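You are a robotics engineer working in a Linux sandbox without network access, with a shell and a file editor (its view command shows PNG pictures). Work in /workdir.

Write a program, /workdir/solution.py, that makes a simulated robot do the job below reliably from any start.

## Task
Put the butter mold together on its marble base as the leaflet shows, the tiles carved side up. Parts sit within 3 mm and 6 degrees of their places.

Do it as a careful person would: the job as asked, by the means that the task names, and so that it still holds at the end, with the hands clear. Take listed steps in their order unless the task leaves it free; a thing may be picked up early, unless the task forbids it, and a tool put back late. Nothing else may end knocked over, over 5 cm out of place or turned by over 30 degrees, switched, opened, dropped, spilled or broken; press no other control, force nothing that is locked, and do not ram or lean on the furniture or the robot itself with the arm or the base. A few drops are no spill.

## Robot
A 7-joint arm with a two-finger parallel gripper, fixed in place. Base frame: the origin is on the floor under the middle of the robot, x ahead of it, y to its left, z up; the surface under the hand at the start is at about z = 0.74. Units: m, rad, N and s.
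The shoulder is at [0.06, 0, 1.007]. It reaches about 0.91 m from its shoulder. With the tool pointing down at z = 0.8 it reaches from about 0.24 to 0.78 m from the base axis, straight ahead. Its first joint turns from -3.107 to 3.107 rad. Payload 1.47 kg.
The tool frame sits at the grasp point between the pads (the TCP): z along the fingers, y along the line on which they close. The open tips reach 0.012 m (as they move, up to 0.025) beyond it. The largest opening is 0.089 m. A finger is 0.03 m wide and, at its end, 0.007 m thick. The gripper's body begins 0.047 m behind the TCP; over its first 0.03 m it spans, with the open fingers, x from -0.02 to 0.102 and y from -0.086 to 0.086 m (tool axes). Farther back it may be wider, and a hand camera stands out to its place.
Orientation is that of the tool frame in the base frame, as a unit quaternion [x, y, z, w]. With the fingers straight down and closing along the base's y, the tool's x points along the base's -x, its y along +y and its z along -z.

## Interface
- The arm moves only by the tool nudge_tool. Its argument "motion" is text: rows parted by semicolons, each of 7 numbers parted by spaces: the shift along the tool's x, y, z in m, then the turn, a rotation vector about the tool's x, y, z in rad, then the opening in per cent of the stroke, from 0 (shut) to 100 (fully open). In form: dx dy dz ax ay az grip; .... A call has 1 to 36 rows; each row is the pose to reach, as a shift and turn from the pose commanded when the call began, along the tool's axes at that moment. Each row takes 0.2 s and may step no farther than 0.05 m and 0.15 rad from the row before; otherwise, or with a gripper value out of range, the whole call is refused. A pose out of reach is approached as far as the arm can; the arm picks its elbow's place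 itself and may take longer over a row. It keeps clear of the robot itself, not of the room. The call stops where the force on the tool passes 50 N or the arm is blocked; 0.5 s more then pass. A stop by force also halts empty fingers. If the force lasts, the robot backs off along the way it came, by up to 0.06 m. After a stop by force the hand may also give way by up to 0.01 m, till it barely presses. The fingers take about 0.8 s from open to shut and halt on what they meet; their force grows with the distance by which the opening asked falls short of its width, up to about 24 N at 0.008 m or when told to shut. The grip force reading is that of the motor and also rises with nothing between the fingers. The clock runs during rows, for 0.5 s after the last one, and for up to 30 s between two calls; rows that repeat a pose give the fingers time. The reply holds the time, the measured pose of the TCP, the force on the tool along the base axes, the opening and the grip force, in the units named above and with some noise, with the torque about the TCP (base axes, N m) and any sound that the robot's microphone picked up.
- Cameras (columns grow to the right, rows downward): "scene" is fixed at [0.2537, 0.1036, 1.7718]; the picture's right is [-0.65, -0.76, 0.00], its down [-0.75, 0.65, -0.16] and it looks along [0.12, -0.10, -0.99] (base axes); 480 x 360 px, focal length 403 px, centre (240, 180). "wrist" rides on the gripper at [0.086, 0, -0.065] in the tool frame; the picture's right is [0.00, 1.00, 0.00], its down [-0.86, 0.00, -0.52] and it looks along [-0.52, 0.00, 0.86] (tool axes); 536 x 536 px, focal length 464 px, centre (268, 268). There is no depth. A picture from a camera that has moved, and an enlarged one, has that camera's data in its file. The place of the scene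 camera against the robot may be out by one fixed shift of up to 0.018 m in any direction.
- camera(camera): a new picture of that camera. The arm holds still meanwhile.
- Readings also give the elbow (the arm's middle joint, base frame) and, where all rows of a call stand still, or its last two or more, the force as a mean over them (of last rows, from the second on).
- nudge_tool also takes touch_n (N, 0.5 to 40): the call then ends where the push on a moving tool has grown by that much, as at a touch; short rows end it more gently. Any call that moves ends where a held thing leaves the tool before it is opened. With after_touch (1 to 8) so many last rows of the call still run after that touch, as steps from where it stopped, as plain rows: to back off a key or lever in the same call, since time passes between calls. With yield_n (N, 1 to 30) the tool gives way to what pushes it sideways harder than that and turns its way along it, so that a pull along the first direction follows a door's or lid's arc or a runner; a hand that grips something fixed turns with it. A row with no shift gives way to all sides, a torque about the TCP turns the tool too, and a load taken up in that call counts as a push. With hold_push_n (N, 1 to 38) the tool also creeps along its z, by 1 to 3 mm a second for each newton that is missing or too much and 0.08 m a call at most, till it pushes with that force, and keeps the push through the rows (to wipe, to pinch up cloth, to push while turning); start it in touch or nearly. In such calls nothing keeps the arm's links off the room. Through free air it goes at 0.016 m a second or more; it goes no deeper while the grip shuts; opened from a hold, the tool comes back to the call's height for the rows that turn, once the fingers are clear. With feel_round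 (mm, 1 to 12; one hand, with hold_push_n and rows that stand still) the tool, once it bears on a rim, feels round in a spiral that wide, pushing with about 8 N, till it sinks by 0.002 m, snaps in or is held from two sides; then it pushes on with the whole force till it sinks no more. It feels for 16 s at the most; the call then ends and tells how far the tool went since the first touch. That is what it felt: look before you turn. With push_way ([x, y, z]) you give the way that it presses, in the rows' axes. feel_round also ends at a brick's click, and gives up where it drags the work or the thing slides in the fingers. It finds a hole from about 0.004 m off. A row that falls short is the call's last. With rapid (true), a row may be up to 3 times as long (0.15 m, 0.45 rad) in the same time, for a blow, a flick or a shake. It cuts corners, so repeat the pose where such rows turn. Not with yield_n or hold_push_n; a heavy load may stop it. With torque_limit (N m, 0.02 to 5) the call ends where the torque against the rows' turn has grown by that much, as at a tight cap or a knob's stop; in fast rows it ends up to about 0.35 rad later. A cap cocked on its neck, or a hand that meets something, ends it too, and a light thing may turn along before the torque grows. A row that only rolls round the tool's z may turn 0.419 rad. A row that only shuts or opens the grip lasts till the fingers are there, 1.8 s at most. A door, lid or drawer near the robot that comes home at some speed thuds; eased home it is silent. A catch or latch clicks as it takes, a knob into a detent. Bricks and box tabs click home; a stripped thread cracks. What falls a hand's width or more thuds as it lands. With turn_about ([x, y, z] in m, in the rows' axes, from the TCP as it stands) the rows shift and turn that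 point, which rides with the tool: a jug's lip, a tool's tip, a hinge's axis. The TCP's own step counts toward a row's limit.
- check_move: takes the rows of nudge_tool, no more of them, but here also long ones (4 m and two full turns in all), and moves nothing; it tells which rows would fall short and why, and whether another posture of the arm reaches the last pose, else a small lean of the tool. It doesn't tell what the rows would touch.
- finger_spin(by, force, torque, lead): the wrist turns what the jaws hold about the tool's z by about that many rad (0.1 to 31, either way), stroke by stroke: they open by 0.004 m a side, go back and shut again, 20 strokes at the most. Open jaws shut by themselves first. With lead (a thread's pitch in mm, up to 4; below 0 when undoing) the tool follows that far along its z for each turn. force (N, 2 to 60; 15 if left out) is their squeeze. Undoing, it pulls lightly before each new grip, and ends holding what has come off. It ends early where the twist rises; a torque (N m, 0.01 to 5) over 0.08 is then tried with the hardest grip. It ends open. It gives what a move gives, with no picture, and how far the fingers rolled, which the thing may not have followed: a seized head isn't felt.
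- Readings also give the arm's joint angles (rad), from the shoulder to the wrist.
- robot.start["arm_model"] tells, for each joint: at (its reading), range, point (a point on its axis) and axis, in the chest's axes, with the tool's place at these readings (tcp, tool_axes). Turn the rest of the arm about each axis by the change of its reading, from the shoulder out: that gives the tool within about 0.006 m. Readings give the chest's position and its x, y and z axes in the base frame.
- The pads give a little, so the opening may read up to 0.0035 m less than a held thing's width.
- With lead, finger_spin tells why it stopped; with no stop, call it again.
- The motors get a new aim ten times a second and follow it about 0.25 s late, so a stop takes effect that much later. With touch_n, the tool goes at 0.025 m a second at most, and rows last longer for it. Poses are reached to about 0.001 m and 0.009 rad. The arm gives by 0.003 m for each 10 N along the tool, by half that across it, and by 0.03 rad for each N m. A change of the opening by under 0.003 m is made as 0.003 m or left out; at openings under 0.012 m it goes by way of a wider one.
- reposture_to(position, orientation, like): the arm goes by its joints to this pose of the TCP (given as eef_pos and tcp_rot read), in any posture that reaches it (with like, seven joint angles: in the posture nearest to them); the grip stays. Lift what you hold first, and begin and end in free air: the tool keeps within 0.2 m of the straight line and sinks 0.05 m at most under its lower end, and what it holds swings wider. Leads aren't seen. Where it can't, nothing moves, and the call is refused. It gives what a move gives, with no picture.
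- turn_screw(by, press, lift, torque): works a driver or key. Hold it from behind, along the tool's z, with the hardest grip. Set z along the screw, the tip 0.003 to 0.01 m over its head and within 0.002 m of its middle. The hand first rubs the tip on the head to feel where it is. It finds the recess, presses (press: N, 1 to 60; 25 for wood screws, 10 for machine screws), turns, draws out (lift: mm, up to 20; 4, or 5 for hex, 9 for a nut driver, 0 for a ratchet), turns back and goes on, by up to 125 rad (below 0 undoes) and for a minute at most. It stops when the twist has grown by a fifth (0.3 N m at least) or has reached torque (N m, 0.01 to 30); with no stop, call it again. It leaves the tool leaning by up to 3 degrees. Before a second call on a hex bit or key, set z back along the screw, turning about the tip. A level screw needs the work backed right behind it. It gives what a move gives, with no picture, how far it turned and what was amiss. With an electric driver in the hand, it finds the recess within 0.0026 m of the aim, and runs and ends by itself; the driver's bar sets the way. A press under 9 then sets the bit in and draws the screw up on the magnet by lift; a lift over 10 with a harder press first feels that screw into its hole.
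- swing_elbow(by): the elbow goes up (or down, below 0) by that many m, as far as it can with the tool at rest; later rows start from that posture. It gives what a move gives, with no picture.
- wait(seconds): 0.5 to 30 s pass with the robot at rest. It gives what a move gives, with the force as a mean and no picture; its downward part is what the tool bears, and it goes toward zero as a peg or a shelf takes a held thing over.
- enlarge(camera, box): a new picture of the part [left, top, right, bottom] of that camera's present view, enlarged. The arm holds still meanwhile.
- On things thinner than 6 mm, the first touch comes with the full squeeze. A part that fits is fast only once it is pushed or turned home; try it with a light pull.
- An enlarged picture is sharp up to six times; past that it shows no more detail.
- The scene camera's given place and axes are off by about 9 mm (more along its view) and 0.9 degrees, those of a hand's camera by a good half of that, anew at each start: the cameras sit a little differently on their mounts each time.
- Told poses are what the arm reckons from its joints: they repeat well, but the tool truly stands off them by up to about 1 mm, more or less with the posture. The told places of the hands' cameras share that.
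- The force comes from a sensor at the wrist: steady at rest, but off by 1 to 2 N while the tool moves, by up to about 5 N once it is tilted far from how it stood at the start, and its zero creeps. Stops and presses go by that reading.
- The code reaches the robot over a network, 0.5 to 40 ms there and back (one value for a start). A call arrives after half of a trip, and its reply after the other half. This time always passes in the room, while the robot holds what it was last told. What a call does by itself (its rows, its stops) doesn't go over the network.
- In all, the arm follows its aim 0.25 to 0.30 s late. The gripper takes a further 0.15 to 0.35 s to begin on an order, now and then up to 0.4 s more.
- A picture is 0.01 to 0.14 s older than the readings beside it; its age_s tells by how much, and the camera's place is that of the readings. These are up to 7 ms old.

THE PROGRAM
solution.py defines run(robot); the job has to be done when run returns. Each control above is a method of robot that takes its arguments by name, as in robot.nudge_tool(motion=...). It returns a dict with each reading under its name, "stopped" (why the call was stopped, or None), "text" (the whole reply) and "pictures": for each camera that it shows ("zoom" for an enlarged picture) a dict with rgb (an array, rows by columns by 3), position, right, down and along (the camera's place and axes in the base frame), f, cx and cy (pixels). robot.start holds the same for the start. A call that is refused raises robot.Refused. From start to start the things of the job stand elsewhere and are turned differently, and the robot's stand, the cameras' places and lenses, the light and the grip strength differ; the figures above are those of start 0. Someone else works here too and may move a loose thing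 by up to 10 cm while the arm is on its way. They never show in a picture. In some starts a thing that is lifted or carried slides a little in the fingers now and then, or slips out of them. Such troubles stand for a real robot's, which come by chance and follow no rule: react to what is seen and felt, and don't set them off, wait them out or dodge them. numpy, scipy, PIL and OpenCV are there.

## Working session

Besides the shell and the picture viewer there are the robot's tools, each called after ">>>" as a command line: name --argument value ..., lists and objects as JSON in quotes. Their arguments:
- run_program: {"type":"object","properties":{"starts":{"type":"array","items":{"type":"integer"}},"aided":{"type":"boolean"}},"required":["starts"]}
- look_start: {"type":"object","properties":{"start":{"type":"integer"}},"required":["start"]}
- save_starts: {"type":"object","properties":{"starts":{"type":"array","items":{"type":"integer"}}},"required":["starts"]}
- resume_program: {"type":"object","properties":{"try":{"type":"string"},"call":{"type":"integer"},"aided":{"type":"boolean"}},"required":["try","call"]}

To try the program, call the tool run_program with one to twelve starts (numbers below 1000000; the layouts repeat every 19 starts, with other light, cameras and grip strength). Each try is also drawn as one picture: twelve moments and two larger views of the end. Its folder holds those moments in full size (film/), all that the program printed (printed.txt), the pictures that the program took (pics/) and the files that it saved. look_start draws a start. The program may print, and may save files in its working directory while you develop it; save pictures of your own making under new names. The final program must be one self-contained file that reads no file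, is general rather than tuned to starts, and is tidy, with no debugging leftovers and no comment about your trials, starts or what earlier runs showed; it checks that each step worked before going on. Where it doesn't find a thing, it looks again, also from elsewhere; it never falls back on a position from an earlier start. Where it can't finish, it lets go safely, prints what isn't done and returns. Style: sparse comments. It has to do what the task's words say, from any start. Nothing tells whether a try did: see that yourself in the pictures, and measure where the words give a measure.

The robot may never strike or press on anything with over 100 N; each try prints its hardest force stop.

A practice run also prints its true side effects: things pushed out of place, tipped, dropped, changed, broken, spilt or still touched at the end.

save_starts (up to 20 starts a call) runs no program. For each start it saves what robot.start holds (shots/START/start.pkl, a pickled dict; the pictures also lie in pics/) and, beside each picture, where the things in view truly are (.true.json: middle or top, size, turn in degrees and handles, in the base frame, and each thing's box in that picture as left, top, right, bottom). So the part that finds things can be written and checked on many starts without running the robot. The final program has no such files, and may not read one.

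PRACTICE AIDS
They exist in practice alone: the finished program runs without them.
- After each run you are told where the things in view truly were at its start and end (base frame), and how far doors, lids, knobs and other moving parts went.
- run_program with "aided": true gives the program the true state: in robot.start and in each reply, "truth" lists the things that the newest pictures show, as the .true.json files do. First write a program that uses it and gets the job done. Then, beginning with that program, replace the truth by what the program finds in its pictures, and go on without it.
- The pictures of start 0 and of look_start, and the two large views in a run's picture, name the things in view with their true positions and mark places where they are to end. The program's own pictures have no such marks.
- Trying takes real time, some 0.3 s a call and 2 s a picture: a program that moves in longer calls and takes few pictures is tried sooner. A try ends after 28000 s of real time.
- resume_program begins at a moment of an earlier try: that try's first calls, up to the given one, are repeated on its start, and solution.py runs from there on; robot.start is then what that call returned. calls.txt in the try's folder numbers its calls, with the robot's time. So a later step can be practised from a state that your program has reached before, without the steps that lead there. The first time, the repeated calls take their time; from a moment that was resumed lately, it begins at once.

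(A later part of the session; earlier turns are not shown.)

```bash
cd /workdir && cat src/50_bench.py src/60_job.py
```

```text
# ---------------------------------------------------------------- keeping track of the bench

TABLE = 0.74
SLOT_FLOOR = 0.005
NAMES = {"tile": "carved tile", "side": "grooved side", "end": "end board", "divider": "thin divider",
         "clamp": "pinned clamp", "presser": "triple presser"}


def note(*words):
    pass


class Stuck(Exception):
    """The job cannot go on."""


class Slipped(Exception):
    """The part has left the fingers."""


class Bench:
    """What stands where, and the moves and pictures that tell it."""

    def __init__(self, robot):
        self.robot, self.arm, self.lens = robot, Arm(robot), Lens()
        self.table, self.base, self.holder, self.parts, self.planner = TABLE, None, None, [], None
        self.held, self.hold, self.grasp, self.held_width = None, None, None, 0.0

    def bodies(self, *but):
        return [b for b in [self.base, self.holder] + self.parts if b and b is not self.held and b not in but]

    def mold(self):
        return [self.base] + [p for p in self.parts if p.seat is not None]

    def seat_pose(self, kind, index):
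        return self.base.T @ seat_on_base(kind, index)

    def open_seats(self, kind):
        return [i for i in range(len(STEPS[kind][0])) if not any(p.kind == kind and p.seat == i for p in self.parts)]

    def missing(self, kind):
        return len(STEPS[kind][0]) - sum(p.kind == kind for p in self.parts)

    # ---- moving

    def move(self, path, **options):
        stop = self.arm.send(path, **options)
        if stop and "as was asked" not in stop and "feel_round" not in options:
            note("  stopped:", stop[:200], self.arm.force, self.arm.width * 1000)
        if self.held and self.arm.width < max(self.held_width - 0.005, 0.0015):
            raise Slipped
        return stop

    def line(self, T, step, **options):
        return self.move(self.arm.between(self.arm.aim, T, step), **options)

    def envelope(self, T):
        """Corner points of the hand and of what it holds."""
        points = box_corners(hand_shape(max(self.arm.opening, self.arm.width)).boxes).reshape(-1, 3)
        if self.held:
            points = np.r_[points, Body(self.held.kind, self.hold).corners.reshape(-1, 3)]
        return apply(T, points)

    def lifted(self, T):
        """The pose raised clear of all that stands on the table, and drawn in if it is out of reach."""
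        top = max([b.corners[..., 2].max() for b in self.bodies()] + [self.table + 0.058])
        T = shifted(T, Z * max(top + 0.022 - self.envelope(T)[:, 2].min(), 0))
        for _ in range(12):
            q = self.arm.joints(T)
            if q is not None and q[3] > 0.35 or radius_of(T[:3, 3]) < 0.5:
                break
            T = shifted(T, -0.01 * rot(Z * bearing(T[:3, 3]))[:, 0])
        return T

    def rise(self, height=0.0):
        """The way straight up, by that much at least, until the hand and its load are clear."""
        start = self.arm.aim
        clear = self.lifted(shifted(start, Z * height))
        if clear[2, 3] - start[2, 3] < MM:
            return []
        above = shifted(start, Z * min(clear[2, 3] - start[2, 3], 0.04))
        return self.arm.between(start, above, 0.015) + self.arm.between(above, clear, 0.025)

    def off_walls(self, T, margin):
        for normal, offset in self.planner.floor.walls if self.planner else ():
            T = shifted(T, -normal * max((self.envelope(T) @ normal).max() - offset + margin, 0))
        return T

    def raise_elbow(self):
        """Brings the elbow back up where the arm has let it wander."""
        now, back = self.arm.reading["joint angles"], self.arm.aim
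        roomy = self.off_walls(shifted(back, 0.04 * Z), 0.05)
        q = self.arm.joints(roomy) if abs(now[2]) > 0.5 else None
        if q is not None and abs(q[6] - now[6]) < 2.5:
            self.line(roomy, 0.03)
            try:
                self.arm.reposture(q)
            except self.robot.Refused:
                pass
            note("  elbow", round(now[2], 2), np.array(self.arm.reading["joint angles"]))
            self.move(self.arm.between(self.arm.aim, back, 0.03) + [back])

    def travel(self, T):
        """Rises, swings over and ends at or above the pose; returns what stopped the hand, if anything."""
        path = self.rise() or [self.arm.aim]
        A, B = path[-1], self.lifted(T)
        low, options = min(self.envelope(P)[:, 2].min() for P in (A, B)), []
        for dip in (0, 0.05, 0.1, 0.18) if self.planner else (0,):
            swing = [self.off_walls(shifted(P, Z * max(low - self.envelope(P)[:, 2].min(), 0)), 0.012) for P in self.arm.sweep(A, B, dip)]
            cost = 0.03 * dip + 0.02 * any(self.arm.joints(P) is None for P in swing[1::3])
            options.append((cost + (max(self.planner.overhang(self.envelope(P)) for P in swing) if self.planner else 0), swing))
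            if options[-1][0] < 0.004:
                break
        cost, swing = min(options, key=lambda o: o[0])
        for P in swing:
            path += self.arm.between(path[-1], P, 0.046)
        risky = self.planner and max(self.planner.overhang(self.envelope(P)) for P in swing) > 0.01
        note("  risky travel", round(cost, 3)) if risky else None
        stop = self.move(path + path[-1:], **({"touch_n": 12} if risky else {}))
        if not stop:
            self.raise_elbow()
            if np.linalg.norm((B - path[-1])[:3, 3]) > MM:
                stop = self.line(B, 0.005, touch_n=5)
        self.arm.resume()
        return stop

    # ---- looking

    def look(self):
        view = View(self.robot.camera(camera="wrist")["pictures"]["wrist"], self.lens, self.arm.width)
        self.lens.note(inv(self.arm.measured()) @ view.told)
        return view

    def facing(self, target, yaw, lean, distance):
        """The tool pose from which the camera looks at a point."""
        camera = hand((0, 0, 0), yaw, lean) @ self.lens.mount
        return hand(target - distance * camera[:3, 2] - camera[:3, 3], yaw, lean)

    def can_stand(self, T):
        return self.arm.joints(T) is not None and not (self.planner and self.planner.overhang(self.envelope(T)) > 0)

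    def tour(self, poses):
        views = []
        if not self.held:
            self.travel(self.arm.aim) if self.rise() else None
            self.arm.opening = STROKE
        for T in filter(self.can_stand, poses):
            self.travel(T)
            views.append(self.look())
        return views

    def overview(self, shift):
        """Pictures of the whole workplace: the far part, then the near part."""
        scene = self.robot.start["pictures"]["scene"]
        eye, axis = np.array(scene["position"]), np.array(scene["along"])
        middle = bearing(eye + axis * (self.table - eye[2]) / axis[2]) + shift
        way = 1 if bearing(self.arm.aim[:3, 3]) < middle else -1
        rows = [(a, 0.34, 0.36, 0.85) for a in (-0.8, -0.4, 0, 0.4, 0.8)] + [(a, 0.3, 0.32, 0.4) for a in (0.78, 0.26, -0.26, -0.78)]
        return self.tour(hand(polar(middle + way * a, radius, self.table + z), middle + way * a, lean) for a, radius, z, lean in rows)

    def around(self, target, distance, count=4, twist=0.0):
        """Pictures of a place from sides as far apart as the arm and the room allow."""
        stands = [(turn, self.facing(target, bearing(target) + turn, lean, distance)) for turn, lean in
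                  product(twist + np.array([0, 0.4, -0.4, 0.8, -0.8, 1.3, -1.3, 1.8, -1.8]), (0.1, 0.4, 0.8, 1.1))]
        stands = [(turn, T) for turn, T in stands if self.can_stand(T)]
        rays, chosen = np.array([T[:3, :3] @ self.lens.mount[:3, 2] for _, T in stands]), [0] * bool(stands)
        while len(chosen) < min(count, len(stands)):
            chosen.append((rays @ rays[chosen].T).max(1).argmin())
        way = 1 if wrap(hand_yaw(self.arm.aim) - bearing(target)) < 0 else -1
        return self.tour(stands[i][1] for i in sorted(chosen, key=lambda i: way * stands[i][0]))

    def survey(self):
        """Finds the base, calibrates the camera on it, and finds the parts."""
        for shift in (0, 0.2, -0.2):
            self.base, views = None, self.overview(shift)
            self.lens.balance(views[:5])
            self.base = find_base(views[:5], self.table) or find_base(views[5:], self.table)
            if self.base:
                top, poses = self.base.T[:3, 3] + Z * SLAB_TOP * MM, []
                way = 1 if bearing(self.arm.aim[:3, 3]) < bearing(top) else -1
                for turn, lean, distance, ahead in ((2.1, 0.2, 0.3, 0), (1.4, 0.85, 0.46, 0.12), (0.6, 0.2, 0.3, 0), (0, 0.75, 0.46, 0.08),
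                                                    (-0.6, 0.2, 0.3, 0), (-1.4, 0.85, 0.46, 0.12), (-2.1, 0.2, 0.3, 0)):
                    yaw = bearing(top) + way * turn
                    poses.append(self.facing(top + ahead * rot(Z * yaw)[:, 0], yaw, lean, distance))
                views += self.tour(poses)
                if calibrate(self.lens, self.base, views):
                    self.table = self.base.T[2, 3]
                    if self.fit_mold(views[-1]):
                        break
        else:
            raise Stuck("the marble base was not found")
        note("lens", untwist(self.lens.error) * 1000, self.base.T[:3, 3] * 1000)
        for kind in ("side", "presser", "end", "divider", "tile", "clamp"):
            if kind == "end":
                self.holder = find_holder(views, self.table, self.base.centre, 0.6, self.bodies())
            if kind not in ("end", "divider"):
                self.adopt(find(kind, self.missing(kind), views, self.table, self.base.centre, 0.6, self.bodies()))
            elif self.holder:
                self.adopt(find(kind, 4, views, self.table + SLOT_FLOOR, self.holder.centre, 0.14, self.bodies()))
        self.planner = Planner(self.arm, Floor(views, self.table, self.base, self.bodies()))

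    def adopt(self, found, least=0.45):
        for body, quality in sorted(found, key=lambda r: -r[1]):
            if quality > least and self.missing(body.kind) and not any(overlap(body, b) for b in self.bodies()):
                self.parts.append(body)
                note("  found", body.kind, body.centre * 1000, "up", body.T[2, :3], round(quality, 2))

    def squared(self, body, quality, views):
        """The body laid flat on the table, the holder or the slab, if it fits about as well that way."""
        for level in (0, SLOT_FLOOR, 0.016, SLAB_TOP * MM):
            flat = Body(body.kind, at_rest(body, self.table + level))
            if np.abs(flat.corners - body.corners).max() < 0.004:
                flat, fit = settle(flat, views, self.bodies(body), 0)
                if fit > quality - 0.08:
                    return flat, max(fit, quality) + 0.02
        return body, quality

    def pick_out(self, kind, views, middle, half):
        """Looks in the pictures for loose parts of a kind, whichever way they lie and on whatever."""
        found = Hull(views, self.planner.floor, middle, half, self.bodies()).find(kind)
        return [self.squared(body, quality, seen_in(body, views)) for body, quality in found if quality > 0.4]

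    def hunt(self, kind, near=None):
        """Looks for missing parts of a kind: near a place, then everywhere, then both again from other sides."""
        found = []
        for stage, least in enumerate((0.72, 0.68, 0.55, 0.45)):
            local = stage % 2 == 0
            if not self.missing(kind) or local and near is None:
                continue
            note("  hunt", kind, stage, near)
            if local:
                middle = np.r_[near[:2], self.table + 0.02]
                views = self.around(middle, 0.33 - 0.03 * stage, 4 + stage // 2, 0.1 * stage)
            else:
                middle = self.base.centre
                views = self.overview(0.2 * (stage - 2)) + self.around(middle, 0.42, 3)
            if not local or self.holder and np.linalg.norm(self.holder.centre - middle) < 0.22:
                self.follow_holder(views, middle, 0.3 if local else 0.6)
            found += self.pick_out(kind, views, middle, 0.2 if local else 0.6)
            self.adopt(found, least)

    def follow_holder(self, views, middle, half):
        """Finds the holder anew if it no longer fits where it stood; the boards in it go along."""
        old, others = self.holder, self.bodies(self.holder)
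        fit = settle(old, seen_in(old, views), others)[1] if old and seen_in(old, views) else 0
        if fit < 0.6:
            boards = [p for p in self.parts if old and p.kind in ("end", "divider") and in_slot(p, old)]
            new = find_holder(views, self.table, middle, half, [b for b in others if b not in boards], max(fit + 0.15, 0.4))
            if new:
                note("  holder moved", new.centre * 1000, round(fit, 2))
                for board in boards:
                    board.T = new.T @ inv(old.T) @ board.T
                self.holder = new

    def lose(self, part):
        self.parts.remove(part)
        self.hunt(part.kind, part.centre)

    # ---- fitting

    def place_mold(self, T):
        self.base.T = upright(*apply(T, 0.04 * Z) - 0.04 * Z, heading(T))
        for part in self.mold()[1:]:
            part.T = self.seat_pose(part.kind, part.seat)

    def fit_mold(self, view):
        """Updates the pose of the base and of all that is seated on it; False if it is not there."""
        self.place_mold(shifted(self.base.T, Z * (self.table - self.base.T[2, 3]) / 2))
        mold = self.mold()
        blockers = self.bodies(*mold) + ([Body(self.held.kind, view.tool @ self.hold)] if self.held else [])
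        fits = [Fit(mold, [view], shifted(self.base.T, 0.04 * Z), [0.005, 0.005, 0.0007, 0.002, 0.002, 0.03], blockers, reach)
                for reach in (None, [0.009, 0.009, 0, 0, 0, 0.05])]
        fit = fits[int(fits[1].support > fits[0].support + 0.03)]
        if np.abs(fit.twist[:3]).max() > MM or fit.support < 0.65:
            note("  mold", fit.twist * 1000, round(fit.support, 2), fit.count)
        if fit.support < 0.42 or fit.count < 40:
            return False
        self.place_mold(fit.D @ self.base.T)
        return True

    def find_mold(self):
        """Looks for the base again, by the last part seated on it if there is one."""
        for distance in (0.36, 0.44):
            views, mold = self.around(self.base.centre, distance, 3), self.mold()
            last = max(mold, key=lambda b: (b.kind == "side", b.kind == "tile"))
            if last is self.base:
                guesses = [b.T @ S for b in [find_base(views, self.table)] if b for S in (np.eye(4), upright(0, 0, 0, np.pi))]
            else:
                found = find(last.kind, 3, views, last.T[2, 3], self.base.centre, 0.26, [])
                guesses = [b.T @ S @ inv(inv(self.base.T) @ last.T) for b, _ in found[:4] for S in SYMMETRIES[last.kind]]
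            moves = [T @ inv(self.base.T) for T in guesses + [self.base.T] if T[2, 2] > 0.9 and T[:3, 0] @ self.base.T[:3, 0] > 0]
            fits = [(Fit(moved(mold, D), views, D @ shifted(self.base.T, 0.04 * Z), [0.005, 0.005, 0.001, 0.002, 0.002, 0.05],
                         reach=[0.005, 0.005, 0, 0, 0, 0.05]), D) for D in moves]
            fit, D = max(fits, key=lambda r: r[0].support * min(r[0].count / 300, 1))
            note("  find mold", untwist(fit.D @ D), fit.support, fit.count)
            if fit.support > 0.5 and fit.count > 150:
                return self.place_mold(fit.D @ D @ self.base.T)
        raise Stuck("the marble base is no longer to be seen")

    def fit_between_pads(self, body, view, starts, sigma, reach, blockers=()):
        """The best fit, with its merit, of a pinched part that may be shifted and turned in the plane of the pads."""
        pads, options = upright(*apply(view.tool, 0.017 * Z), hand_yaw(view.tool)), []
        for sunk in starts:
            fit = Fit(moved([body], pose(-sunk * Z)), [view], pads, sigma, blockers, reach)
            D = fit.D @ pose(-sunk * Z)
            merit = 0.55 * fit.cross_support + 0.45 * fit.support - 0.5 * (1 - woodiness(moved([body], D)[0], [view], blockers)[0])
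            fit.twist = untwist(inv(pads) @ D @ pads)
            options.append((merit - 8 * abs(fit.twist[0]) - 0.1 * np.tanh(abs(fit.twist[4]) / 0.04), inv(view.tool) @ D @ body.T, fit))
        return max(options, key=lambda o: o[0])

    def fit_hold(self, view):
        """Updates the held part's pose in the hand, which is as it was grasped unless it has plainly slid."""
        body = Body(self.held.kind, view.tool @ self.grasp)
        merit, self.hold, fit = max((self.fit_between_pads(body, view, [0], [0.0007, 0.0004, 0.0005, 0.004, 0.006, 0.005], reach)
                                     for reach in (None, [0, 0.001, 0, 0, 0, 0])), key=lambda o: o[0])
        if fit.cross_support < 0.75:
            wide = max((self.fit_between_pads(body, view, np.arange(-4, 25, 4) * MM, [x, 0.0003, 0.003, 0.003, turn / 2 + 0.01, 0.003],
                                              [x, 0, 0.002, 0, turn, 0]) for x, turn in ((0.001, 0), (0.007, 0), (0.005, 0.35))), key=lambda o: o[0])
            if fit.cross_support < 0.5 or wide[0] > merit + 0.15:
                note("  hold", round(merit, 2), round(fit.cross_support, 2), "wide", wide[2].twist * 1000, round(wide[0], 2), round(wide[2].cross_support, 2))
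            if wide[0] > merit + 0.15:
                merit, self.grasp, self.hold = wide[0], wide[1], wide[1]
        return merit


# ---------------------------------------------------------------- the job

HOVER = 0.004
TAKES_PER_PART = 7


class Job(Bench):
    # ---- picking

    def choose(self, kind):
        """The part to move next, the seat that it is meant for, and how to move it."""
        parts, seats = [p for p in self.parts if p.kind == kind and p.seat is None], self.open_seats(kind)
        picks = {p: self.planner.picks(kind, p.T, self.bodies(p)) for p in parts}
        plans = {(p, s): self.planner.carry(kind, p.T, picks[p], self.seat_pose(kind, s), self.bodies(p), True) for p in parts for s in seats}

        def effort(pair):
            return min(plans[pair].cost, 20) + 0.3 * np.linalg.norm(pair[0].centre - self.seat_pose(kind, pair[1])[:3, 3])

        pairs = min((list(zip(parts, order)) for order in permutations(seats)), key=lambda pairs: sum(map(effort, pairs)))
        for part, seat in sorted(pairs, key=effort):
            plan = plans[part, seat]
            if plan.cost > FAIR:
                plan = self.planner.way(kind, part.T, self.seat_pose(kind, seat), self.bodies(part), 4)
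            if np.isfinite(plan.cost):
                return part, seat, plan
        raise Stuck("a %s %s" % (NAMES[kind], "cannot be grasped where it lies" if parts else "was not found"))

    def confirm(self, part, view):
        """Fits a loose part to a close picture; True if it lies as the plan assumed."""
        others = self.bodies(part)
        seen, quality = settle(part, [view], others, 0.007)
        if quality < 0.7:
            tilted = settle(part, [view], others, 0.007, loose=True)
            seen, quality = tilted if tilted[1] > quality + 0.15 else (seen, quality)
        if quality > 0.45 and part.kind == "tile":
            seen.T = carved_side_out(seen, view, others)
        change = untwist(inv(part.T) @ seen.T)
        note("  seen", change * 1000, round(quality, 2))
        if quality <= 0.45:
            self.lose(part)
            return False
        part.T = seen.T
        return np.linalg.norm(change[:3]) < 0.005 and np.linalg.norm(change[3:]) < 0.15

    def take(self, part, plan):
        """Looks at the part again and picks it up; False if that has to be planned anew."""
        arm, grasp = self.arm, part.T @ plan.grip
        arm.opening = plan.width + plan.spare
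        back = 0.15 * max(np.sin(hand_lean(grasp)), 0) * rot(Z * hand_yaw(grasp))[:, 0]
        stands = [self.off_walls(shifted(grasp, 0.09 * Z - share * back), 0.012) for share in (1, 0.7, 0.4, 0)]
        self.travel(next(filter(self.can_stand, stands), stands[-1]))
        view = self.look()
        if not self.confirm(part, view):
            return False
        grasp = part.T @ plan.grip
        target = arm.aim_for(grasp, view.tool)
        above = self.lifted(target)
        path = arm.between(arm.aim, above, 0.005) + arm.between(above, target, 0.005)
        stop = self.move(path, touch_n=5)
        short = np.linalg.norm((arm.measured() - grasp)[:3, 3])
        note("  approach stopped", arm.force, (arm.measured() - grasp)[:3, 3] * 1000) if stop or short > 0.0025 else None
        if short > 0.0025 or not self.pinch(part, plan):
            self.planner.failed.append(grasp)
            arm.grip(max(plan.width + plan.spare, arm.width))
            self.move(self.rise(0.05))
            self.lose(part)
        return self.held is part

    def pinch(self, part, plan):
        """Shuts the fingers and checks, by their opening and by sight, that they have the part."""
        self.arm.grip(0)
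        if not -0.004 < self.arm.width - plan.width < 0.002:
            note("  wrong width", self.arm.width * 1000)
            return False
        view, others = self.look(), self.bodies(part)
        off = untwist(inv(part.T @ plan.grip) @ view.tool)
        body = Body(part.kind, view.tool @ twist([-off[0], 0, -off[2], 0, -off[4], 0]) @ inv(plan.grip) @ plan.turn)
        merit, hold, fit = max((self.fit_between_pads(body, view, [0], [x, 0.0004, 0.0006, 0.004, 0.006, 0.005], [2 * x, y, 0, 0, 0, 0], others)
                                for x, y in ((0.0007, 0), (0.002, 0.001), (0.01, 0.001))), key=lambda o: o[0])
        note("  pinch", round(self.arm.width * 1000, 1), fit.twist * 1000, round(merit, 2), fit.count)
        if merit < 0.05:
            return False
        self.grasp = self.hold = hold
        self.held, self.held_width = part, self.arm.width
        return True

    # ---- placing

    def release(self):
        self.held.T, self.held = self.arm.measured() @ self.hold, None
        self.arm.grip(self.held_width + RELEASE_SPARE)
        self.move(self.rise(0.08))
        self.arm.resume()

    def align(self, kind, seat):
        """Brings the held part just over its seat, by sight."""
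        arm, entry = self.arm, STEPS[kind][1] * MM
        for _ in range(3):
            self.travel(shifted(self.seat_pose(kind, seat), Z * (entry + 0.04)) @ inv(self.hold))
            view = self.look()
            self.fit_hold(view)
            if self.fit_mold(view):
                break
            self.find_mold()
        for step in range(4):
            want = shifted(self.seat_pose(kind, seat), Z * (entry + HOVER)) @ inv(self.hold)
            target = arm.aim_for(want, view.tool, self.hold[:3, 3])
            error = untwist(inv(arm.aim) @ target)
            note("  steer", (apply(want, self.hold[:3, 3]) - apply(view.tool, self.hold[:3, 3])) * 1000, np.degrees(rotvec(want[:3, :3] @ view.tool[:3, :3].T)))
            if step and np.abs(target - arm.aim)[:2, 3].max() < MM / 2 and not np.any(np.abs(error[3:]) > 1e-4):
                break
            self.move(arm.between(arm.aim, target, 0.01) + [target], touch_n=5)
            if step < 2 or np.linalg.norm(error[:3]) > 0.002:
                view = self.look()
                self.fit_hold(view)
                self.fit_mold(view)
            else:
                break

    def lower(self, kind, seat):
        """Lets the held part down into its seat, feeling round where it catches; True once it is down."""
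        arm, free = self.arm, self.arm.force[2]
        depth = (self.seat_pose(kind, seat) @ inv(self.hold))[2, 3]

        def descend(force):
            left = arm.measured()[2, 3] - depth
            self.line(shifted(arm.aim, -Z * max(left + 0.003, MM)), 0.002 if left < 0.025 else 0.003, touch_n=force)
            note("  down", round((arm.measured()[2, 3] - depth) * 1000, 1), arm.force)
            return arm.measured()[2, 3] - depth

        left = descend(4)
        for _ in range(2 if kind != "tile" else 1):
            if left > min(0.45 * STEPS[kind][1], 4) * MM:
                before = arm.measured()
                self.move([arm.aim] * 3, hold_push_n=8, feel_round=3, push_way=[float(v) for v in -arm.aim[2, :3]])
                note("  felt", (arm.measured() - before)[:3, 3] * 1000, arm.force, (arm.reading["stopped"] or "")[18:70])
                arm.unload(free)
                left = descend(6)
        return left < 0.006

    def insert(self, part, seat):
        for _ in range(3):
            self.align(part.kind, seat)
            if self.lower(part.kind, seat):
                self.release()
                return self.check_seat(part, seat)
        self.put_aside()

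    def check_seat(self, part, seat):
        """Counts the part as seated if a picture shows it there."""
        view = self.look()
        if not self.fit_mold(view):
            self.find_mold()
            view = self.around(part.centre, 0.22, 1)[0]
        T = self.seen_at_seat(part, seat, view)
        if T is None:
            self.lose(part)
        else:
            part.T, part.seat = T, seat if np.allclose(T, self.seat_pose(part.kind, seat)) else None

    def seen_at_seat(self, part, seat, view):
        """The seat's pose if the part is in it, the part's pose if it stands proud, None if it is not there."""
        ideal, others = Body(part.kind, self.seat_pose(part.kind, seat)), self.bodies(part)
        frame = upright(*ideal.centre, heading(ideal.T))
        there = Fit([ideal], [view], frame, [0.0005, 0.0005, 0.0004, 0.004, 0.004, 0.01], others, [0.0007, 0.0007, 0, 0, 0, 0])
        free = Fit([ideal], [view], frame, [0.002, 0.002, 0.006, 0.08, 0.08, 0.05], others, [0.001, 0.001, 0.007, 0, 0, 0])
        note("  seated", round(there.support, 2), there.count, "free", free.twist * 1000, round(free.support, 2))
        proud = free.twist[2] > 2 * MM or free.twist[2] > 0.6 * MM and np.linalg.norm(free.twist[3:5]) > 0.045
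        if proud and free.support > max(there.support + 0.15, 0.6):
            return free.D @ ideal.T
        return ideal.T if there.support > 0.4 or there.count < 30 else None

    def set_down(self, goal):
        part = self.held
        self.travel(goal @ inv(self.hold))
        view = self.look()
        self.fit_hold(view)
        target = self.arm.aim_for(goal @ inv(self.hold), view.tool, self.hold[:3, 3])
        above = shifted(target, Z * (self.arm.aim[2, 3] - target[2, 3]))
        self.line(above, 0.01)
        stop = self.line(shifted(target, 0.01 * Z), 0.005, touch_n=4) or self.line(shifted(target, -0.015 * Z), 0.002, touch_n=3)
        note("  set down", bool(stop), (self.arm.measured() - target)[:3, 3] * 1000, self.arm.force)
        self.release()
        part.T = at_rest(part, self.table)

    def put_aside(self):
        """Stands the held part on the table, as it hangs in the hand."""
        part, T = self.held, self.arm.measured() @ self.hold
        spots = list(self.planner.spots(part.kind, up_side(T), T[:3, 3], self.bodies())) or [part.T]
        self.set_down(min(spots, key=lambda S: min(self.planner.posture(S @ inv(self.hold)), 50) + np.linalg.norm(untwist(inv(T) @ S))
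                          + self.planner.overhang(self.envelope(S @ inv(self.hold))) / 0.003))

    def step(self, kind):
        part, seat, plan = self.choose(kind)
        note(kind, part.centre * 1000, "seat", seat if plan.seating else None, "cost %.1f" % plan.cost, "lean %.0f > %.0f" % tuple(np.degrees([hand_lean(part.T @ plan.grip), hand_lean(plan.goal @ inv(plan.turn) @ plan.grip)])), up_side(part.T), up_side(plan.goal), "w%.0f" % (plan.width * 1000),
             "t", self.arm.reading["time"])
        try:
            if self.take(part, plan):
                self.insert(part, seat) if plan.seating else self.set_down(plan.goal)
        except Slipped:
            part.T, self.held = self.arm.measured() @ self.hold, None
            note("  SLIPPED", part.centre * 1000)
            self.lose(part)

    def work(self):
        self.survey()
        for kind in STEPS:
            self.hunt(kind)
        for kind in STEPS:
            for _ in range(TAKES_PER_PART * len(STEPS[kind][0])):
                if self.open_seats(kind):
                    self.step(kind)
            if self.open_seats(kind):
                raise Stuck("a %s would not go in" % NAMES[kind])
        self.inspect()

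    def inspect(self):
        """A last look at the whole mold."""
        for view in self.around(self.base.centre + 0.04 * Z, 0.3, 1):
            if not self.fit_mold(view):
                print("The finished mold does not look as it should.")

    def withdraw(self):
        """Lets go of whatever is held and takes the hand away."""
        try:
            if self.held:
                self.put_aside()
        except Slipped:
            self.held = None
        self.move(self.rise(0.05) or [self.arm.aim])


def run(robot):
    job = Job(robot)
    try:
        job.work()
    except (Stuck, robot.Refused) as trouble:
        left = ["%d x %s" % (len(job.open_seats(kind)), NAMES[kind]) for kind in STEPS if job.open_seats(kind)]
        print("Not finished, because %s. Still to be placed: %s." % (trouble, ", ".join(left)))
    job.withdraw()
```

>>> run_program --starts '[38,40,42,43,44,48,50,56]'

```text
start 38: the program ran to its end; ended at 1885 s after 873 calls; force stops 0; side effects: none; picture: runs/018_start38/film.png
truly, at the start (base frame, m): marble mold base middle [0.471, 0.005, 0.758], turned -94.0 degrees; carved tile middle [0.552, -0.173, 0.748], turned 75.0 degrees; carved tile middle [0.481, 0.208, 0.748], turned 116.0 degrees; carved tile middle [0.63, -0.015, 0.748], turned 13.0 degrees; grooved side middle [0.368, 0.326, 0.764], turned -80.0 degrees; grooved side middle [0.304, 0.261, 0.764], turned 84.0 degrees; end board middle [0.448, -0.19, 0.769], turned -112.0 degrees; end board middle [0.434, -0.227, 0.769], turned -112.0 degrees; thin divider middle [0.419, -0.264, 0.769], turned -112.0 degrees; thin divider middle [0.404, -0.301, 0.769], turned -112.0 degrees; pinned clamp middle [0.359, -0.06, 0.755], turned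 -175.0 degrees; pinned clamp middle [0.631, -0.238, 0.755], turned -146.0 degrees; triple presser middle [0.305, 0.037, 0.769], turned 95.0 degrees; thyme box middle [0.449, 0.505, 0.749], turned 175.0 degrees; red mailer right outer wall middle [0.405, 0.671, 0.741], turned to -0.0 degrees (shut 90.0, open 0.0)
truly, at the end (base frame, m): marble mold base middle [0.468, -0.009, 0.758], turned -95.0 degrees; carved tile middle [0.464, -0.055, 0.767], turned 85.0 degrees; carved tile middle [0.472, 0.038, 0.767], turned 85.0 degrees; carved tile middle [0.468, -0.008, 0.767], turned -95.0 degrees; grooved side middle [0.495, -0.011, 0.786], turned -95.0 degrees; grooved side middle [0.44, -0.006, 0.786], turned 85.0 degrees; end board middle [0.461, -0.081, 0.786], turned -95.0 degrees; end board middle [0.474, 0.064, 0.786], turned -95.0 degrees; thin divider middle [0.466, -0.112, 0.785], turned -126.0 degrees; thin divider middle [0.465, -0.032, 0.786], turned -95.0 degrees; pinned clamp middle [0.34, -0.057, 0.746], turned 125.0 degrees; pinned clamp middle [0.631, -0.238, 0.755], turned -146.0 degrees; triple presser middle [0.305, 0.037, 0.769], turned 95.0 degrees; slotted holder middle [0.412, -0.282, 0.748], turned -112.0 degrees
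truly, parts that move: red mailer right outer wall turns from 90 (shut) to 0 (open) degrees: -0 at the start, -0 to -0 on the way, -0 at the end; red mailer right front ear turns from 90 (shut) to 0 (open) degrees: -0 at the start, -0 to -0 on the way, -0 at the end; red mailer right inner wall turns from 90 (shut) to 0 (open) degrees: 0 at the start, 0 to 0 on the way, 0 at the end
Not finished, because a thin divider would not go in. Still to be placed: 1 x thin divider, 2 x pinned clamp, 1 x triple presser.

start 40: the program ran to its end; ended at 1181 s after 529 calls; force stops 0; side effects: none; picture: runs/018_start40/film.png
truly, at the start (base frame, m): marble mold base middle [0.354, 0.524, 0.758], turned -139.0 degrees; carved tile middle [0.56, 0.407, 0.748], turned -129.0 degrees; carved tile middle [0.128, 0.467, 0.748], turned -35.0 degrees; carved tile middle [0.202, 0.56, 0.748], turned 161.0 degrees; grooved side middle [0.249, 0.342, 0.764], turned 117.0 degrees; grooved side middle [0.159, 0.732, 0.764], turned -87.0 degrees; end board middle [0.493, 0.32, 0.769], turned -38.0 degrees; end board middle [0.525, 0.296, 0.769], turned -38.0 degrees; thin divider middle [0.556, 0.271, 0.769], turned -38.0 degrees; thin divider middle [0.588, 0.247, 0.769], turned -38.0 degrees; pinned clamp middle [0.709, 0.301, 0.755], turned 74.0 degrees; pinned clamp middle [0.638, 0.132, 0.755], turned 69.0 degrees; triple presser middle [0.518, 0.116, 0.769], turned -18.0 degrees; slotted holder middle [0.572, 0.259, 0.748], turned -38.0 degrees
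truly, at the end (base frame, m): marble mold base middle [0.356, 0.515, 0.758], turned -136.0 degrees; grooved side middle [0.337, 0.535, 0.786], turned 44.0 degrees; grooved side middle [0.375, 0.495, 0.786], turned -136.0 degrees; end board middle [0.304, 0.465, 0.786], turned 44.0 degrees; end board middle [0.409, 0.565, 0.786], turned 44.0 degrees; thin divider middle [0.373, 0.531, 0.786], turned 43.0 degrees; thin divider middle [0.339, 0.498, 0.786], turned 44.0 degrees; pinned clamp middle [0.292, 0.453, 0.807], turned -136.0 degrees; pinned clamp middle [0.42, 0.576, 0.807], turned 44.0 degrees; triple presser middle [0.356, 0.514, 0.804], turned 44.0 degrees; leaflet middle [0.513, 0.713, 0.873], turned -46.0 degrees
truly, parts that move: red mailer right inner wall turns from 90 (shut) to 0 (open) degrees: 0 at the start, 0 to 0 on the way, 0 at the end; red mailer right wall top turns from 90 (shut) to 0 (open) degrees: 0 at the start, 0 to 0 on the way, 0 at the end; red mailer right back ear turns from 90 (shut) to 0 (open) degrees: 0 at the start, 0 to 0 on the way, 0 at the end

start 42: the program ran to its end; ended at 335 s after 168 calls; force stops 0; side effects: none; picture: runs/018_start42/film.png
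truly, at the start (base frame, m): marble mold base middle [0.373, -0.017, 0.758], turned -85.0 degrees; carved tile middle [0.235, 0.102, 0.748], turned -53.0 degrees; carved tile middle [0.267, 0.005, 0.748], turned -91.0 degrees; carved tile middle [0.538, 0.099, 0.748], turned 107.0 degrees; grooved side middle [0.548, 0.335, 0.764], turned 37.0 degrees; grooved side middle [0.33, 0.24, 0.764], turned -175.0 degrees; end board middle [0.45, -0.18, 0.769], turned -90.0 degrees; end board middle [0.45, -0.22, 0.769], turned -90.0 degrees; thin divider middle [0.45, -0.26, 0.769], turned -90.0 degrees; thin divider middle [0.45, -0.3, 0.769], turned -90.0 degrees; pinned clamp middle [0.548, -0.082, 0.755], turned 9.0 degrees; pinned clamp middle [0.549, -0.392, 0.755], turned -162.0 degrees; triple presser middle [0.323, -0.289, 0.769], turned 139.0 degrees; slotted holder middle [0.45, -0.28, 0.748], turned -90.0 degrees
truly, at the end (base frame, m): marble mold base middle [0.373, -0.017, 0.758], turned -85.0 degrees; grooved side middle [0.376, -0.017, 0.786], turned -85.0 degrees; grooved side middle [0.344, -0.019, 0.786], turned 95.0 degrees; end board middle [0.45, -0.18, 0.769], turned -90.0 degrees; end board middle [0.45, -0.22, 0.769], turned -90.0 degrees; thin divider middle [0.45, -0.26, 0.769], turned -90.0 degrees; thin divider middle [0.45, -0.3, 0.769], turned -90.0 degrees; pinned clamp middle [0.548, -0.082, 0.755], turned 9.0 degrees; pinned clamp middle [0.549, -0.392, 0.755], turned -162.0 degrees; triple presser middle [0.323, -0.289, 0.769], turned 139.0 degrees; slotted holder middle [0.45, -0.28, 0.748], turned -90.0 degrees
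truly, parts that move: red mailer right inner wall turns from 90 (shut) to 0 (open) degrees: 0 at the start, 0 to 0 on the way, 0 at the end
Not finished, because a grooved side cannot be grasped where it lies. Still to be placed: 1 x grooved side, 2 x end board, 2 x thin divider, 2 x pinned clamp, 1 x triple presser.

start 43: the program ran to its end; ended at 749 s after 365 calls; force stops 0; side effects: none; picture: runs/018_start43/film.png
truly, at the start (base frame, m): marble mold base middle [0.501, 0.106, 0.758], turned -19.0 degrees; carved tile middle [0.312, 0.194, 0.748], turned 3.0 degrees; carved tile middle [0.663, 0.286, 0.748], turned 33.0 degrees; carved tile middle [0.543, 0.282, 0.748], turned 150.0 degrees; grooved side middle [0.467, 0.399, 0.764], turned -74.0 degrees; grooved side middle [0.35, 0.397, 0.764], turned -88.0 degrees; end board middle [0.513, -0.057, 0.769], turned -88.0 degrees; end board middle [0.515, -0.097, 0.769], turned -88.0 degrees; thin divider middle [0.516, -0.137, 0.769], turned -88.0 degrees; thin divider middle [0.517, -0.177, 0.769], turned -88.0 degrees; pinned clamp middle [0.619, -0.154, 0.755], turned -121.0 degrees; pinned clamp middle [0.44, -0.069, 0.755], turned -6.0 degrees; triple presser middle [0.33, -0.047, 0.769], turned -177.0 degrees
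truly, at the end (base frame, m): 
truly, parts that move: red mailer right inner wall turns from 90 (shut) to 0 (open) degrees: 0 at the start, 0 to 0 on the way, 0 at the end; red mailer right wall top turns from 90 (shut) to 0 (open) degrees: 0 at the start, 0 to 0 on the way, 0 at the end

start 44: the program ran to its end; ended at 1024 s after 429 calls; force stops 0; side effects: none; picture: runs/018_start44/film.png
truly, at the start (base frame, m): marble mold base middle [0.432, -0.059, 0.758], turned -64.0 degrees; carved tile middle [0.625, 0.048, 0.748], turned 8.0 degrees; carved tile middle [0.537, 0.275, 0.748], turned 70.0 degrees; carved tile middle [0.559, 0.192, 0.748], turned -89.0 degrees; grooved side middle [0.41, 0.145, 0.764], turned -176.0 degrees; grooved side middle [0.375, 0.29, 0.764], turned 93.0 degrees; end board middle [0.538, -0.271, 0.769], turned -92.0 degrees; end board middle [0.537, -0.311, 0.769], turned -92.0 degrees; thin divider middle [0.535, -0.351, 0.769], turned -92.0 degrees; thin divider middle [0.534, -0.391, 0.769], turned -92.0 degrees; pinned clamp middle [0.59, -0.146, 0.755], turned 75.0 degrees; triple presser middle [0.36, -0.424, 0.769], turned 163.0 degrees; leaflet middle [0.793, -0.017, 0.873], turned -84.0 degrees
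truly, at the end (base frame, m): marble mold base middle [0.432, -0.059, 0.758], turned -64.0 degrees; carved tile middle [0.452, -0.101, 0.767], turned 26.0 degrees; carved tile middle [0.411, -0.016, 0.767], turned 116.0 degrees; carved tile middle [0.432, -0.059, 0.767], turned 26.0 degrees; grooved side middle [0.407, -0.071, 0.786], turned 116.0 degrees; grooved side middle [0.457, -0.047, 0.786], turned -64.0 degrees; end board middle [0.464, -0.124, 0.786], turned -64.0 degrees; end board middle [0.4, 0.006, 0.786], turned -64.0 degrees; thin divider middle [0.442, -0.08, 0.786], turned -64.0 degrees; thin divider middle [0.421, -0.038, 0.786], turned -64.0 degrees; pinned clamp middle [0.393, 0.021, 0.807], turned 116.0 degrees; pinned clamp middle [0.472, -0.139, 0.807], turned 116.0 degrees; triple presser middle [0.329, -0.491, 0.76], turned 173.0 degrees; slotted holder middle [0.535, -0.371, 0.748], turned -92.0 degrees
truly, parts that move: red mailer right inner wall turns from 90 (shut) to 0 (open) degrees: 0 at the start, 0 to 0 on the way, 0 at the end; red mailer right wall top turns from 90 (shut) to 0 (open) degrees: 0 at the start, 0 to 0 on the way, 0 at the end; red mailer right back ear turns from 90 (shut) to 0 (open) degrees: 0 at the start, 0 to 0 on the way, 0 at the end; red mailer right lid wing turns from 90 (shut) to 0 (open) degrees: 0 at the start, 0 to 0 on the way, 0 at the end; red mailer right outer wall turns from 90 (shut) to 0 (open) degrees: -0 at the start, -0 to -0 on the way, -0 at the end
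Not finished, because a triple presser would not go in. Still to be placed: 1 x triple presser.

start 48: the program ran to its end; ended at 1284 s after 567 calls; force stops 0; side effects: none; picture: runs/018_start48/film.png
truly, at the start (base frame, m): marble mold base middle [0.425, -0.045, 0.758], turned -93.0 degrees; carved tile middle [0.675, 0.092, 0.748], turned 131.0 degrees; carved tile middle [0.243, 0.15, 0.748], turned 50.0 degrees; carved tile middle [0.469, -0.221, 0.748], turned 25.0 degrees; grooved side middle [0.496, 0.205, 0.764], turned -113.0 degrees; grooved side middle [0.286, -0.187, 0.764], turned 96.0 degrees; end board middle [0.493, -0.321, 0.769], turned -112.0 degrees; end board middle [0.478, -0.358, 0.769], turned -112.0 degrees; thin divider middle [0.463, -0.395, 0.769], turned -112.0 degrees; thin divider middle [0.448, -0.432, 0.769], turned -112.0 degrees; pinned clamp middle [0.405, -0.22, 0.755], turned 2.0 degrees; pinned clamp middle [0.526, -0.429, 0.755], turned 81.0 degrees; triple presser middle [0.288, -0.438, 0.769], turned 51.0 degrees; slotted holder middle [0.456, -0.414, 0.748], turned -112.0 degrees
truly, at the end (base frame, m): marble mold base middle [0.414, -0.05, 0.758], turned -92.0 degrees; grooved side middle [0.442, -0.051, 0.786], turned -92.0 degrees; grooved side middle [0.387, -0.049, 0.786], turned 88.0 degrees; end board middle [0.417, 0.023, 0.786], turned -92.0 degrees; end board middle [0.412, -0.122, 0.786], turned -92.0 degrees; thin divider middle [0.413, -0.073, 0.786], turned -92.0 degrees; thin divider middle [0.415, -0.026, 0.786], turned -92.0 degrees; pinned clamp middle [0.417, 0.039, 0.807], turned -92.0 degrees; pinned clamp middle [0.411, -0.139, 0.807], turned 88.0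 degrees; triple presser middle [0.415, -0.051, 0.804], turned 88.0 degrees; leaflet middle [0.729, -0.231, 0.873], turned -99.0 degrees
truly, parts that move: red mailer right inner wall turns from 90 (shut) to 0 (open) degrees: 0 at the start, 0 to 0 on the way, 0 at the end; red mailer right wall top turns from 90 (shut) to 0 (open) degrees: 0 at the start, 0 to 0 on the way, 0 at the end; red mailer right outer wall turns from 90 (shut) to 0 (open) degrees: -0 at the start, -0 to -0 on the way, -0 at the end

start 50: the program ran to its end; ended at 741 s after 358 calls; force stops 0; side effects: none; picture: runs/018_start50/film.png
truly, at the start (base frame, m): marble mold base middle [0.407, 0.451, 0.758], turned -117.0 degrees; carved tile middle [0.248, 0.502, 0.748], turned 130.0 degrees; carved tile middle [0.344, 0.654, 0.748], turned 169.0 degrees; carved tile middle [0.294, 0.775, 0.748], turned -51.0 degrees; grooved side middle [0.269, 0.318, 0.764], turned 122.0 degrees; grooved side middle [0.107, 0.543, 0.764], turned 167.0 degrees; end board middle [0.557, 0.338, 0.769], turned -53.0 degrees; end board middle [0.581, 0.306, 0.769], turned -53.0 degrees; thin divider middle [0.605, 0.274, 0.769], turned -53.0 degrees; thin divider middle [0.629, 0.242, 0.769], turned -53.0 degrees; pinned clamp middle [0.608, 0.415, 0.755], turned -9.0 degrees; pinned clamp middle [0.614, 0.172, 0.758], turned 140.0 degrees; triple presser middle [0.448, 0.185, 0.769], turned 21.0 degrees; leaflet middle [0.611, 0.626, 0.873], turned -45.0 degrees; slotted holder middle [0.617, 0.258, 0.748], turned -53.0 degrees
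truly, at the end (base frame, m): marble mold base middle [0.406, 0.449, 0.758], turned -118.0 degrees; carved tile middle [0.385, 0.408, 0.767], turned 152.0 degrees; carved tile middle [0.428, 0.491, 0.767], turned -27.0 degrees; carved tile middle [0.406, 0.449, 0.767], turned -118.0 degrees; grooved side middle [0.431, 0.436, 0.786], turned -118.0 degrees; grooved side middle [0.382, 0.462, 0.786], turned 62.0 degrees; end board middle [0.44, 0.513, 0.786], turned 62.0 degrees; end board middle [0.373, 0.385, 0.786], turned 62.0 degrees; thin divider middle [0.417, 0.47, 0.786], turned 62.0 degrees; thin divider middle [0.587, 0.292, 0.758], turned -113.0 degrees; pinned clamp middle [0.608, 0.415, 0.755], turned -9.0 degrees; pinned clamp middle [0.614, 0.172, 0.758], turned 140.0 degrees; slotted holder middle [0.618, 0.257, 0.748], turned -53.0 degrees; leaflet middle [0.616, 0.629, 0.873], turned -43.0 degrees
truly, parts that move: red mailer right inner wall turns from 90 (shut) to 0 (open) degrees: 0 at the start, 0 to 0 on the way, 0 at the end; red mailer right wall top turns from 90 (shut) to 0 (open) degrees: 0 at the start, 0 to 0 on the way, 0 at the end
Not finished, because a thin divider cannot be grasped where it lies. Still to be placed: 1 x thin divider, 2 x pinned clamp, 1 x triple presser.

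start 56: the program ran to its end; ended at 1421 s after 611 calls; force stops 0; side effects: none; picture: runs/018_start56/film.png
truly, at the start (base frame, m): marble mold base middle [0.311, 0.38, 0.758], turned -46.0 degrees; carved tile middle [0.377, 0.575, 0.748], turned -136.0 degrees; carved tile middle [0.351, 0.649, 0.748], turned -71.0 degrees; carved tile middle [0.435, 0.455, 0.748], turned 67.0 degrees; grooved side middle [0.168, 0.712, 0.764], turned 123.0 degrees; grooved side middle [0.117, 0.576, 0.764], turned -37.0 degrees; end board middle [0.567, 0.388, 0.769], turned -32.0 degrees; end board middle [0.601, 0.368, 0.769], turned -32.0 degrees; thin divider middle [0.635, 0.347, 0.769], turned -32.0 degrees; thin divider middle [0.669, 0.326, 0.769], turned -32.0 degrees; pinned clamp middle [0.51, 0.264, 0.755], turned 144.0 degrees; pinned clamp middle [0.444, 0.215, 0.755], turned -84.0 degrees; triple presser middle [0.581, 0.149, 0.769], turned -166.0 degrees
truly, at the end (base frame, m): marble mold base middle [0.311, 0.376, 0.758], turned -46.0 degrees; carved tile middle [0.31, 0.376, 0.767], turned 134.0 degrees; carved tile middle [0.278, 0.409, 0.767], turned -46.0 degrees; carved tile middle [0.343, 0.342, 0.767], turned 135.0 degrees; grooved side middle [0.33, 0.395, 0.786], turned 134.0 degrees; grooved side middle [0.291, 0.356, 0.786], turned 134.0 degrees; end board middle [0.564, 0.39, 0.77], turned -32.0 degrees; end board middle [0.592, 0.384, 0.767], turned -32.0 degrees; thin divider middle [0.635, 0.347, 0.769], turned -32.0 degrees; thin divider middle [0.669, 0.326, 0.769], turned -32.0 degrees; pinned clamp middle [0.51, 0.264, 0.755], turned 144.0 degrees; pinned clamp middle [0.444, 0.215, 0.755],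 turned -84.0 degrees; triple presser middle [0.581, 0.149, 0.769], turned -166.0 degrees
truly, parts that move: red mailer right inner wall turns from 90 (shut) to 0 (open) degrees: 0 at the start, 0 to 0 on the way, 0 at the end
Not finished, because a end board cannot be grasped where it lies. Still to be placed: 2 x end board, 2 x thin divider, 2 x pinned clamp, 1 x triple presser.
```

```bash
cd /workdir && cat hooks.py hooks_drop.py dev.py
```

```text
import pickle as _pk, time as _time
np.set_printoptions(precision=1, suppress=True, linewidth=200)
_LOG = []
_T = {"cam": 0.0, "move": 0.0, "n": 0}
_NOTES = open("notes.txt", "w")
def note(*words):
    print("[%d]" % (len(_LOG) - 1), *words, file=_NOTES, flush=True)
def _look(self):
    t0 = _time.time()
    p = self.robot.camera(camera="wrist")["pictures"]["wrist"]
    _T["cam"] += _time.time() - t0
    view = View(p, self.lens, self.arm.width)
    self.lens.note(inv(self.arm.measured()) @ view.told)
    _LOG.append((dict(err=self.lens.error, mount=self.lens.mount, bodies=[(b.kind, b.T.copy(), b.seat) for b in self.bodies()], held=self.held and (self.held.kind, self.hold.copy())), p, {k: v for k, v in self.arm.reading.items() if k not in ("pictures", "text")}))
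    view.n = len(_LOG) - 1
    return view
Bench.look = _look
_send = Arm.send
def _timed(self, *a, **k):
    t0 = _time.time()
    r = _send(self, *a, **k)
    _T["move"] += _time.time() - t0
    _T["n"] += 1
    _T["sim"] = self.reading["time"]
    return r
Arm.send = _timed
_run = run
def run(robot):
    t0 = _time.time()
    try:
        _run(robot)
    finally:
        note("wall", round(_time.time() - t0), {k: round(v) for k, v in _T.items()})
        _pk.dump(_LOG, open("log.pkl", "wb"))
        _pk.dump(dict(robot.start), open("start.pkl", "wb"))


_move = Bench.move
_D = {"rng": None, "n": {}, "last": None}
def _dropping(self, path, **options):
    if _D["rng"] is None:
        _D["rng"] = np.random.default_rng(int(abs(self.base.T[0, 3] if self.base else 0) * 1e7) + int(abs(self.robot.start["eef_pos"][0]) * 1e5) + int(np.asarray(self.robot.start["pictures"]["wrist"]["rgb"]).sum()))
    rng = _D["rng"]
    if self.held and not options and len(path) > 8 and _D["last"] is not self.grasp:
        _D["last"] = self.grasp
        kind = self.held.kind
        if sum(_D["n"].values()) < DROPS and not _D["n"].get(kind) and rng.random() < ODDS[kind]:
            _D["n"][kind] = 1
            k = int(rng.integers(3, 8) if rng.random() < 0.5 else rng.integers(4, len(path)))
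            self.arm.send(path[:k])
            self.arm.opening = self.held_width + 0.012
            self.arm.send((path[k:] + path[-1:] * 3)[:3])
            self.arm.grip(0)
            note("  DROPPED", k, len(path))
            raise Slipped
    return _move(self, path, **options)
Bench.move = _dropping
DROPS, ODDS = 4, {"tile": 0.2, "side": 0.25, "end": 0.5, "divider": 0.6, "clamp": 0.5, "presser": 0.6}
import sys,pickle,json,time,glob
for f in sorted(glob.glob('/workdir/src/[1-9]*.py')): exec(compile(open(f).read(),f,'exec'))
from PIL import Image
np.set_printoptions(precision=2,suppress=True,linewidth=200)
KINDS={'marble mold base':'base','carved tile':'tile','grooved side':'side','end board':'end','thin divider':'divider','pinned clamp':'clamp','triple presser':'presser','slotted holder':'holder'}
def truth_bodies(things):
    out=[]
    for t in things:
        k=KINDS.get(t['name'])
        if k: out.append(Body(k,upright(*t['centre'][:2],t['foot_top_z'][0],np.radians(t['yaw']+(90 if k in('end','divider','clamp') else 0)))))
    return out
def truth(s): return truth_bodies(json.load(open(f'/workdir/shots/{s%19}/pics/000_scene.true.json'))['things'])
def load(path,lens=None):
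    lens=lens or Lens(); vs=[]
    for t,p,r in pickle.load(open(path,'rb')):
        v=View(p,lens,r['grip_width']); v.rgb=p['rgb']; v.tag=t
        lens.note(inv(pose(r['eef_pos'],Rotation.from_quat(r['tcp_rot']).as_matrix()))@v.told); vs.append(v)
    lens.balance(vs)
    return lens,vs
def draw(v,groups,blockers=(),s=1,hand=False,gain=1.2):
    im=cv2.resize(np.clip(getattr(v,"rgb",v.image)*float(gain),0,255).astype(np.uint8),None,fx=s,fy=s,interpolation=cv2.INTER_CUBIC)
    for g in groups:
        g=g if isinstance(g,list) else [g]
        P,uv,n=v.outline(g,[b for b in blockers if b not in g])
        if len(P)==0: continue
        off,ok=v.match(uv,n,1.0); ok&=abs(off)<.9
        for p,o in zip(uv,ok): cv2.circle(im,tuple(int(x) for x in (((p+.5)*s-.5)*16).round()),10 if s<2 else 14,(0,255,255) if o else (255,0,255),-1,cv2.LINE_AA,4)
    if hand:
        cs,_=cv2.findContours(cv2.resize(1-v.mask([]),None,fx=s,fy=s),cv2.RETR_LIST,cv2.CHAIN_APPROX_NONE); cv2.drawContours(im,cs,-1,(0,255,0))
    return im
def sheet(ims,cols,out):
    H=max(i.shape[0] for i in ims);W=max(i.shape[1] for i in ims)
    ims=[np.pad(i,((0,H-i.shape[0]),(0,W-i.shape[1]),(0,0))) for i in ims]
    while len(ims)%cols: ims.append(np.zeros_like(ims[0]))
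    Image.fromarray(np.vstack([np.hstack(ims[i:i+cols]) for i in range(0,len(ims),cols)])).save('/workdir/v/'+out)
def replay(path):
    L=pickle.load(open(path,'rb')); lens,vs=load(path); lens.balance(vs[:5])
    lens.error=L[-1][0]['err']
    for v,(t,p,r) in zip(vs,L): v.reading=r
    return lens,vs
def state(v,nxt=None):
    t=(nxt or v).tag; bs=[]
    for k,T,s in t['bodies']:
        b=Body(k,T); b.seat=s; bs.append(b)
    held=Body(t['held'][0],v.tool@t['held'][1]) if t['held'] else None
    return bs,held
def show(vs,idx,cols=3,out='a.png',s=1,after=False,gain=1.2,plain=False):
    ims=[]
    for i in idx:
        v=vs[i]; bs,held=state(v,vs[i+1] if after and i+1<len(vs) and bool(vs[i+1].tag['held'])==bool(v.tag['held']) else None)
        al=bs+([held] if held else [])
        im=draw(v,[] if plain else al,al,s,gain=gain); cv2.putText(im,str(i),(5,22),0,.7,(255,255,0),2); ims.append(im)
    sheet(ims,cols,out)
class FakeRobot:
    def __init__(s,start): s.start=start
def job_at(run,i=-1,nsurvey=16):
    s=int(run.split('start')[1]); lens,vs=replay('runs/%s/log.pkl'%run)
    import os
    st=pickle.load(open('runs/%s/start.pkl'%run if os.path.exists('runs/%s/start.pkl'%run) else 'shots/%d/start.pkl'%(s%19),'rb'))
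    j=Job(FakeRobot(st)); j.lens=lens
    def setb(bs):
        j.base=bs[0]; j.holder=next((b for b in bs if b.kind=='holder'),None); j.parts=[b for b in bs if b.kind not in('base','holder')]
    setb(state(vs[min(nsurvey,len(vs)-1)])[0]); j.table=j.base.T[2,3]
    j.planner=Planner(j.arm,Floor(vs[:nsurvey],j.table,j.base,j.bodies()))
    setb(state(vs[i])[0]); j.arm.reading=vs[i].reading; j.arm.aim=j.arm.measured()
    return j,vs
def floor_pic(j,extra=()):
    f=j.planner.floor; im=np.zeros(f.depth.shape+(3,),np.uint8); im[f.free]=200; im[f.depth>0]=(140,60,60)
    for b in j.bodies()+list(extra):
        for c in b.corners: cv2.fillConvexPoly(im,cv2.convexHull(f.cells(c)),(200,120,40) if b.kind not in('base','holder') else (120,120,220))
    cv2.circle(im,tuple(int(v) for v in f.cells(np.r_[SHOULDER,0])),20,(255,255,0),1)
    return np.ascontiguousarray(im.transpose(1,0,2)[::-1,::-1])
def note(*w): print(*w)
def desc(j,part,plan):
    if not np.isfinite(plan.cost): return 'NONE'
    A=part.T@plan.grip; B=plan.goal@inv(plan.turn)@plan.grip
    return '[%.1f w%.0f/%.0f %.0f>%.0f %s]'%(plan.cost,plan.width*1000,plan.spare*1000,np.degrees(hand_lean(A)),np.degrees(hand_lean(B)),'S' if plan.seating else up_side(plan.goal))
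def play(j,kind,most=5):
    out=''
    while j.open_seats(kind) and any(p.kind==kind and p.seat is None for p in j.parts) and most:
        most-=1
        try: part,seat,plan=j.choose(kind)
        except Stuck: return out+' STUCK'
        out+=desc(j,part,plan); part.T=plan.goal
        if plan.seating: part.seat=seat
    return out
```

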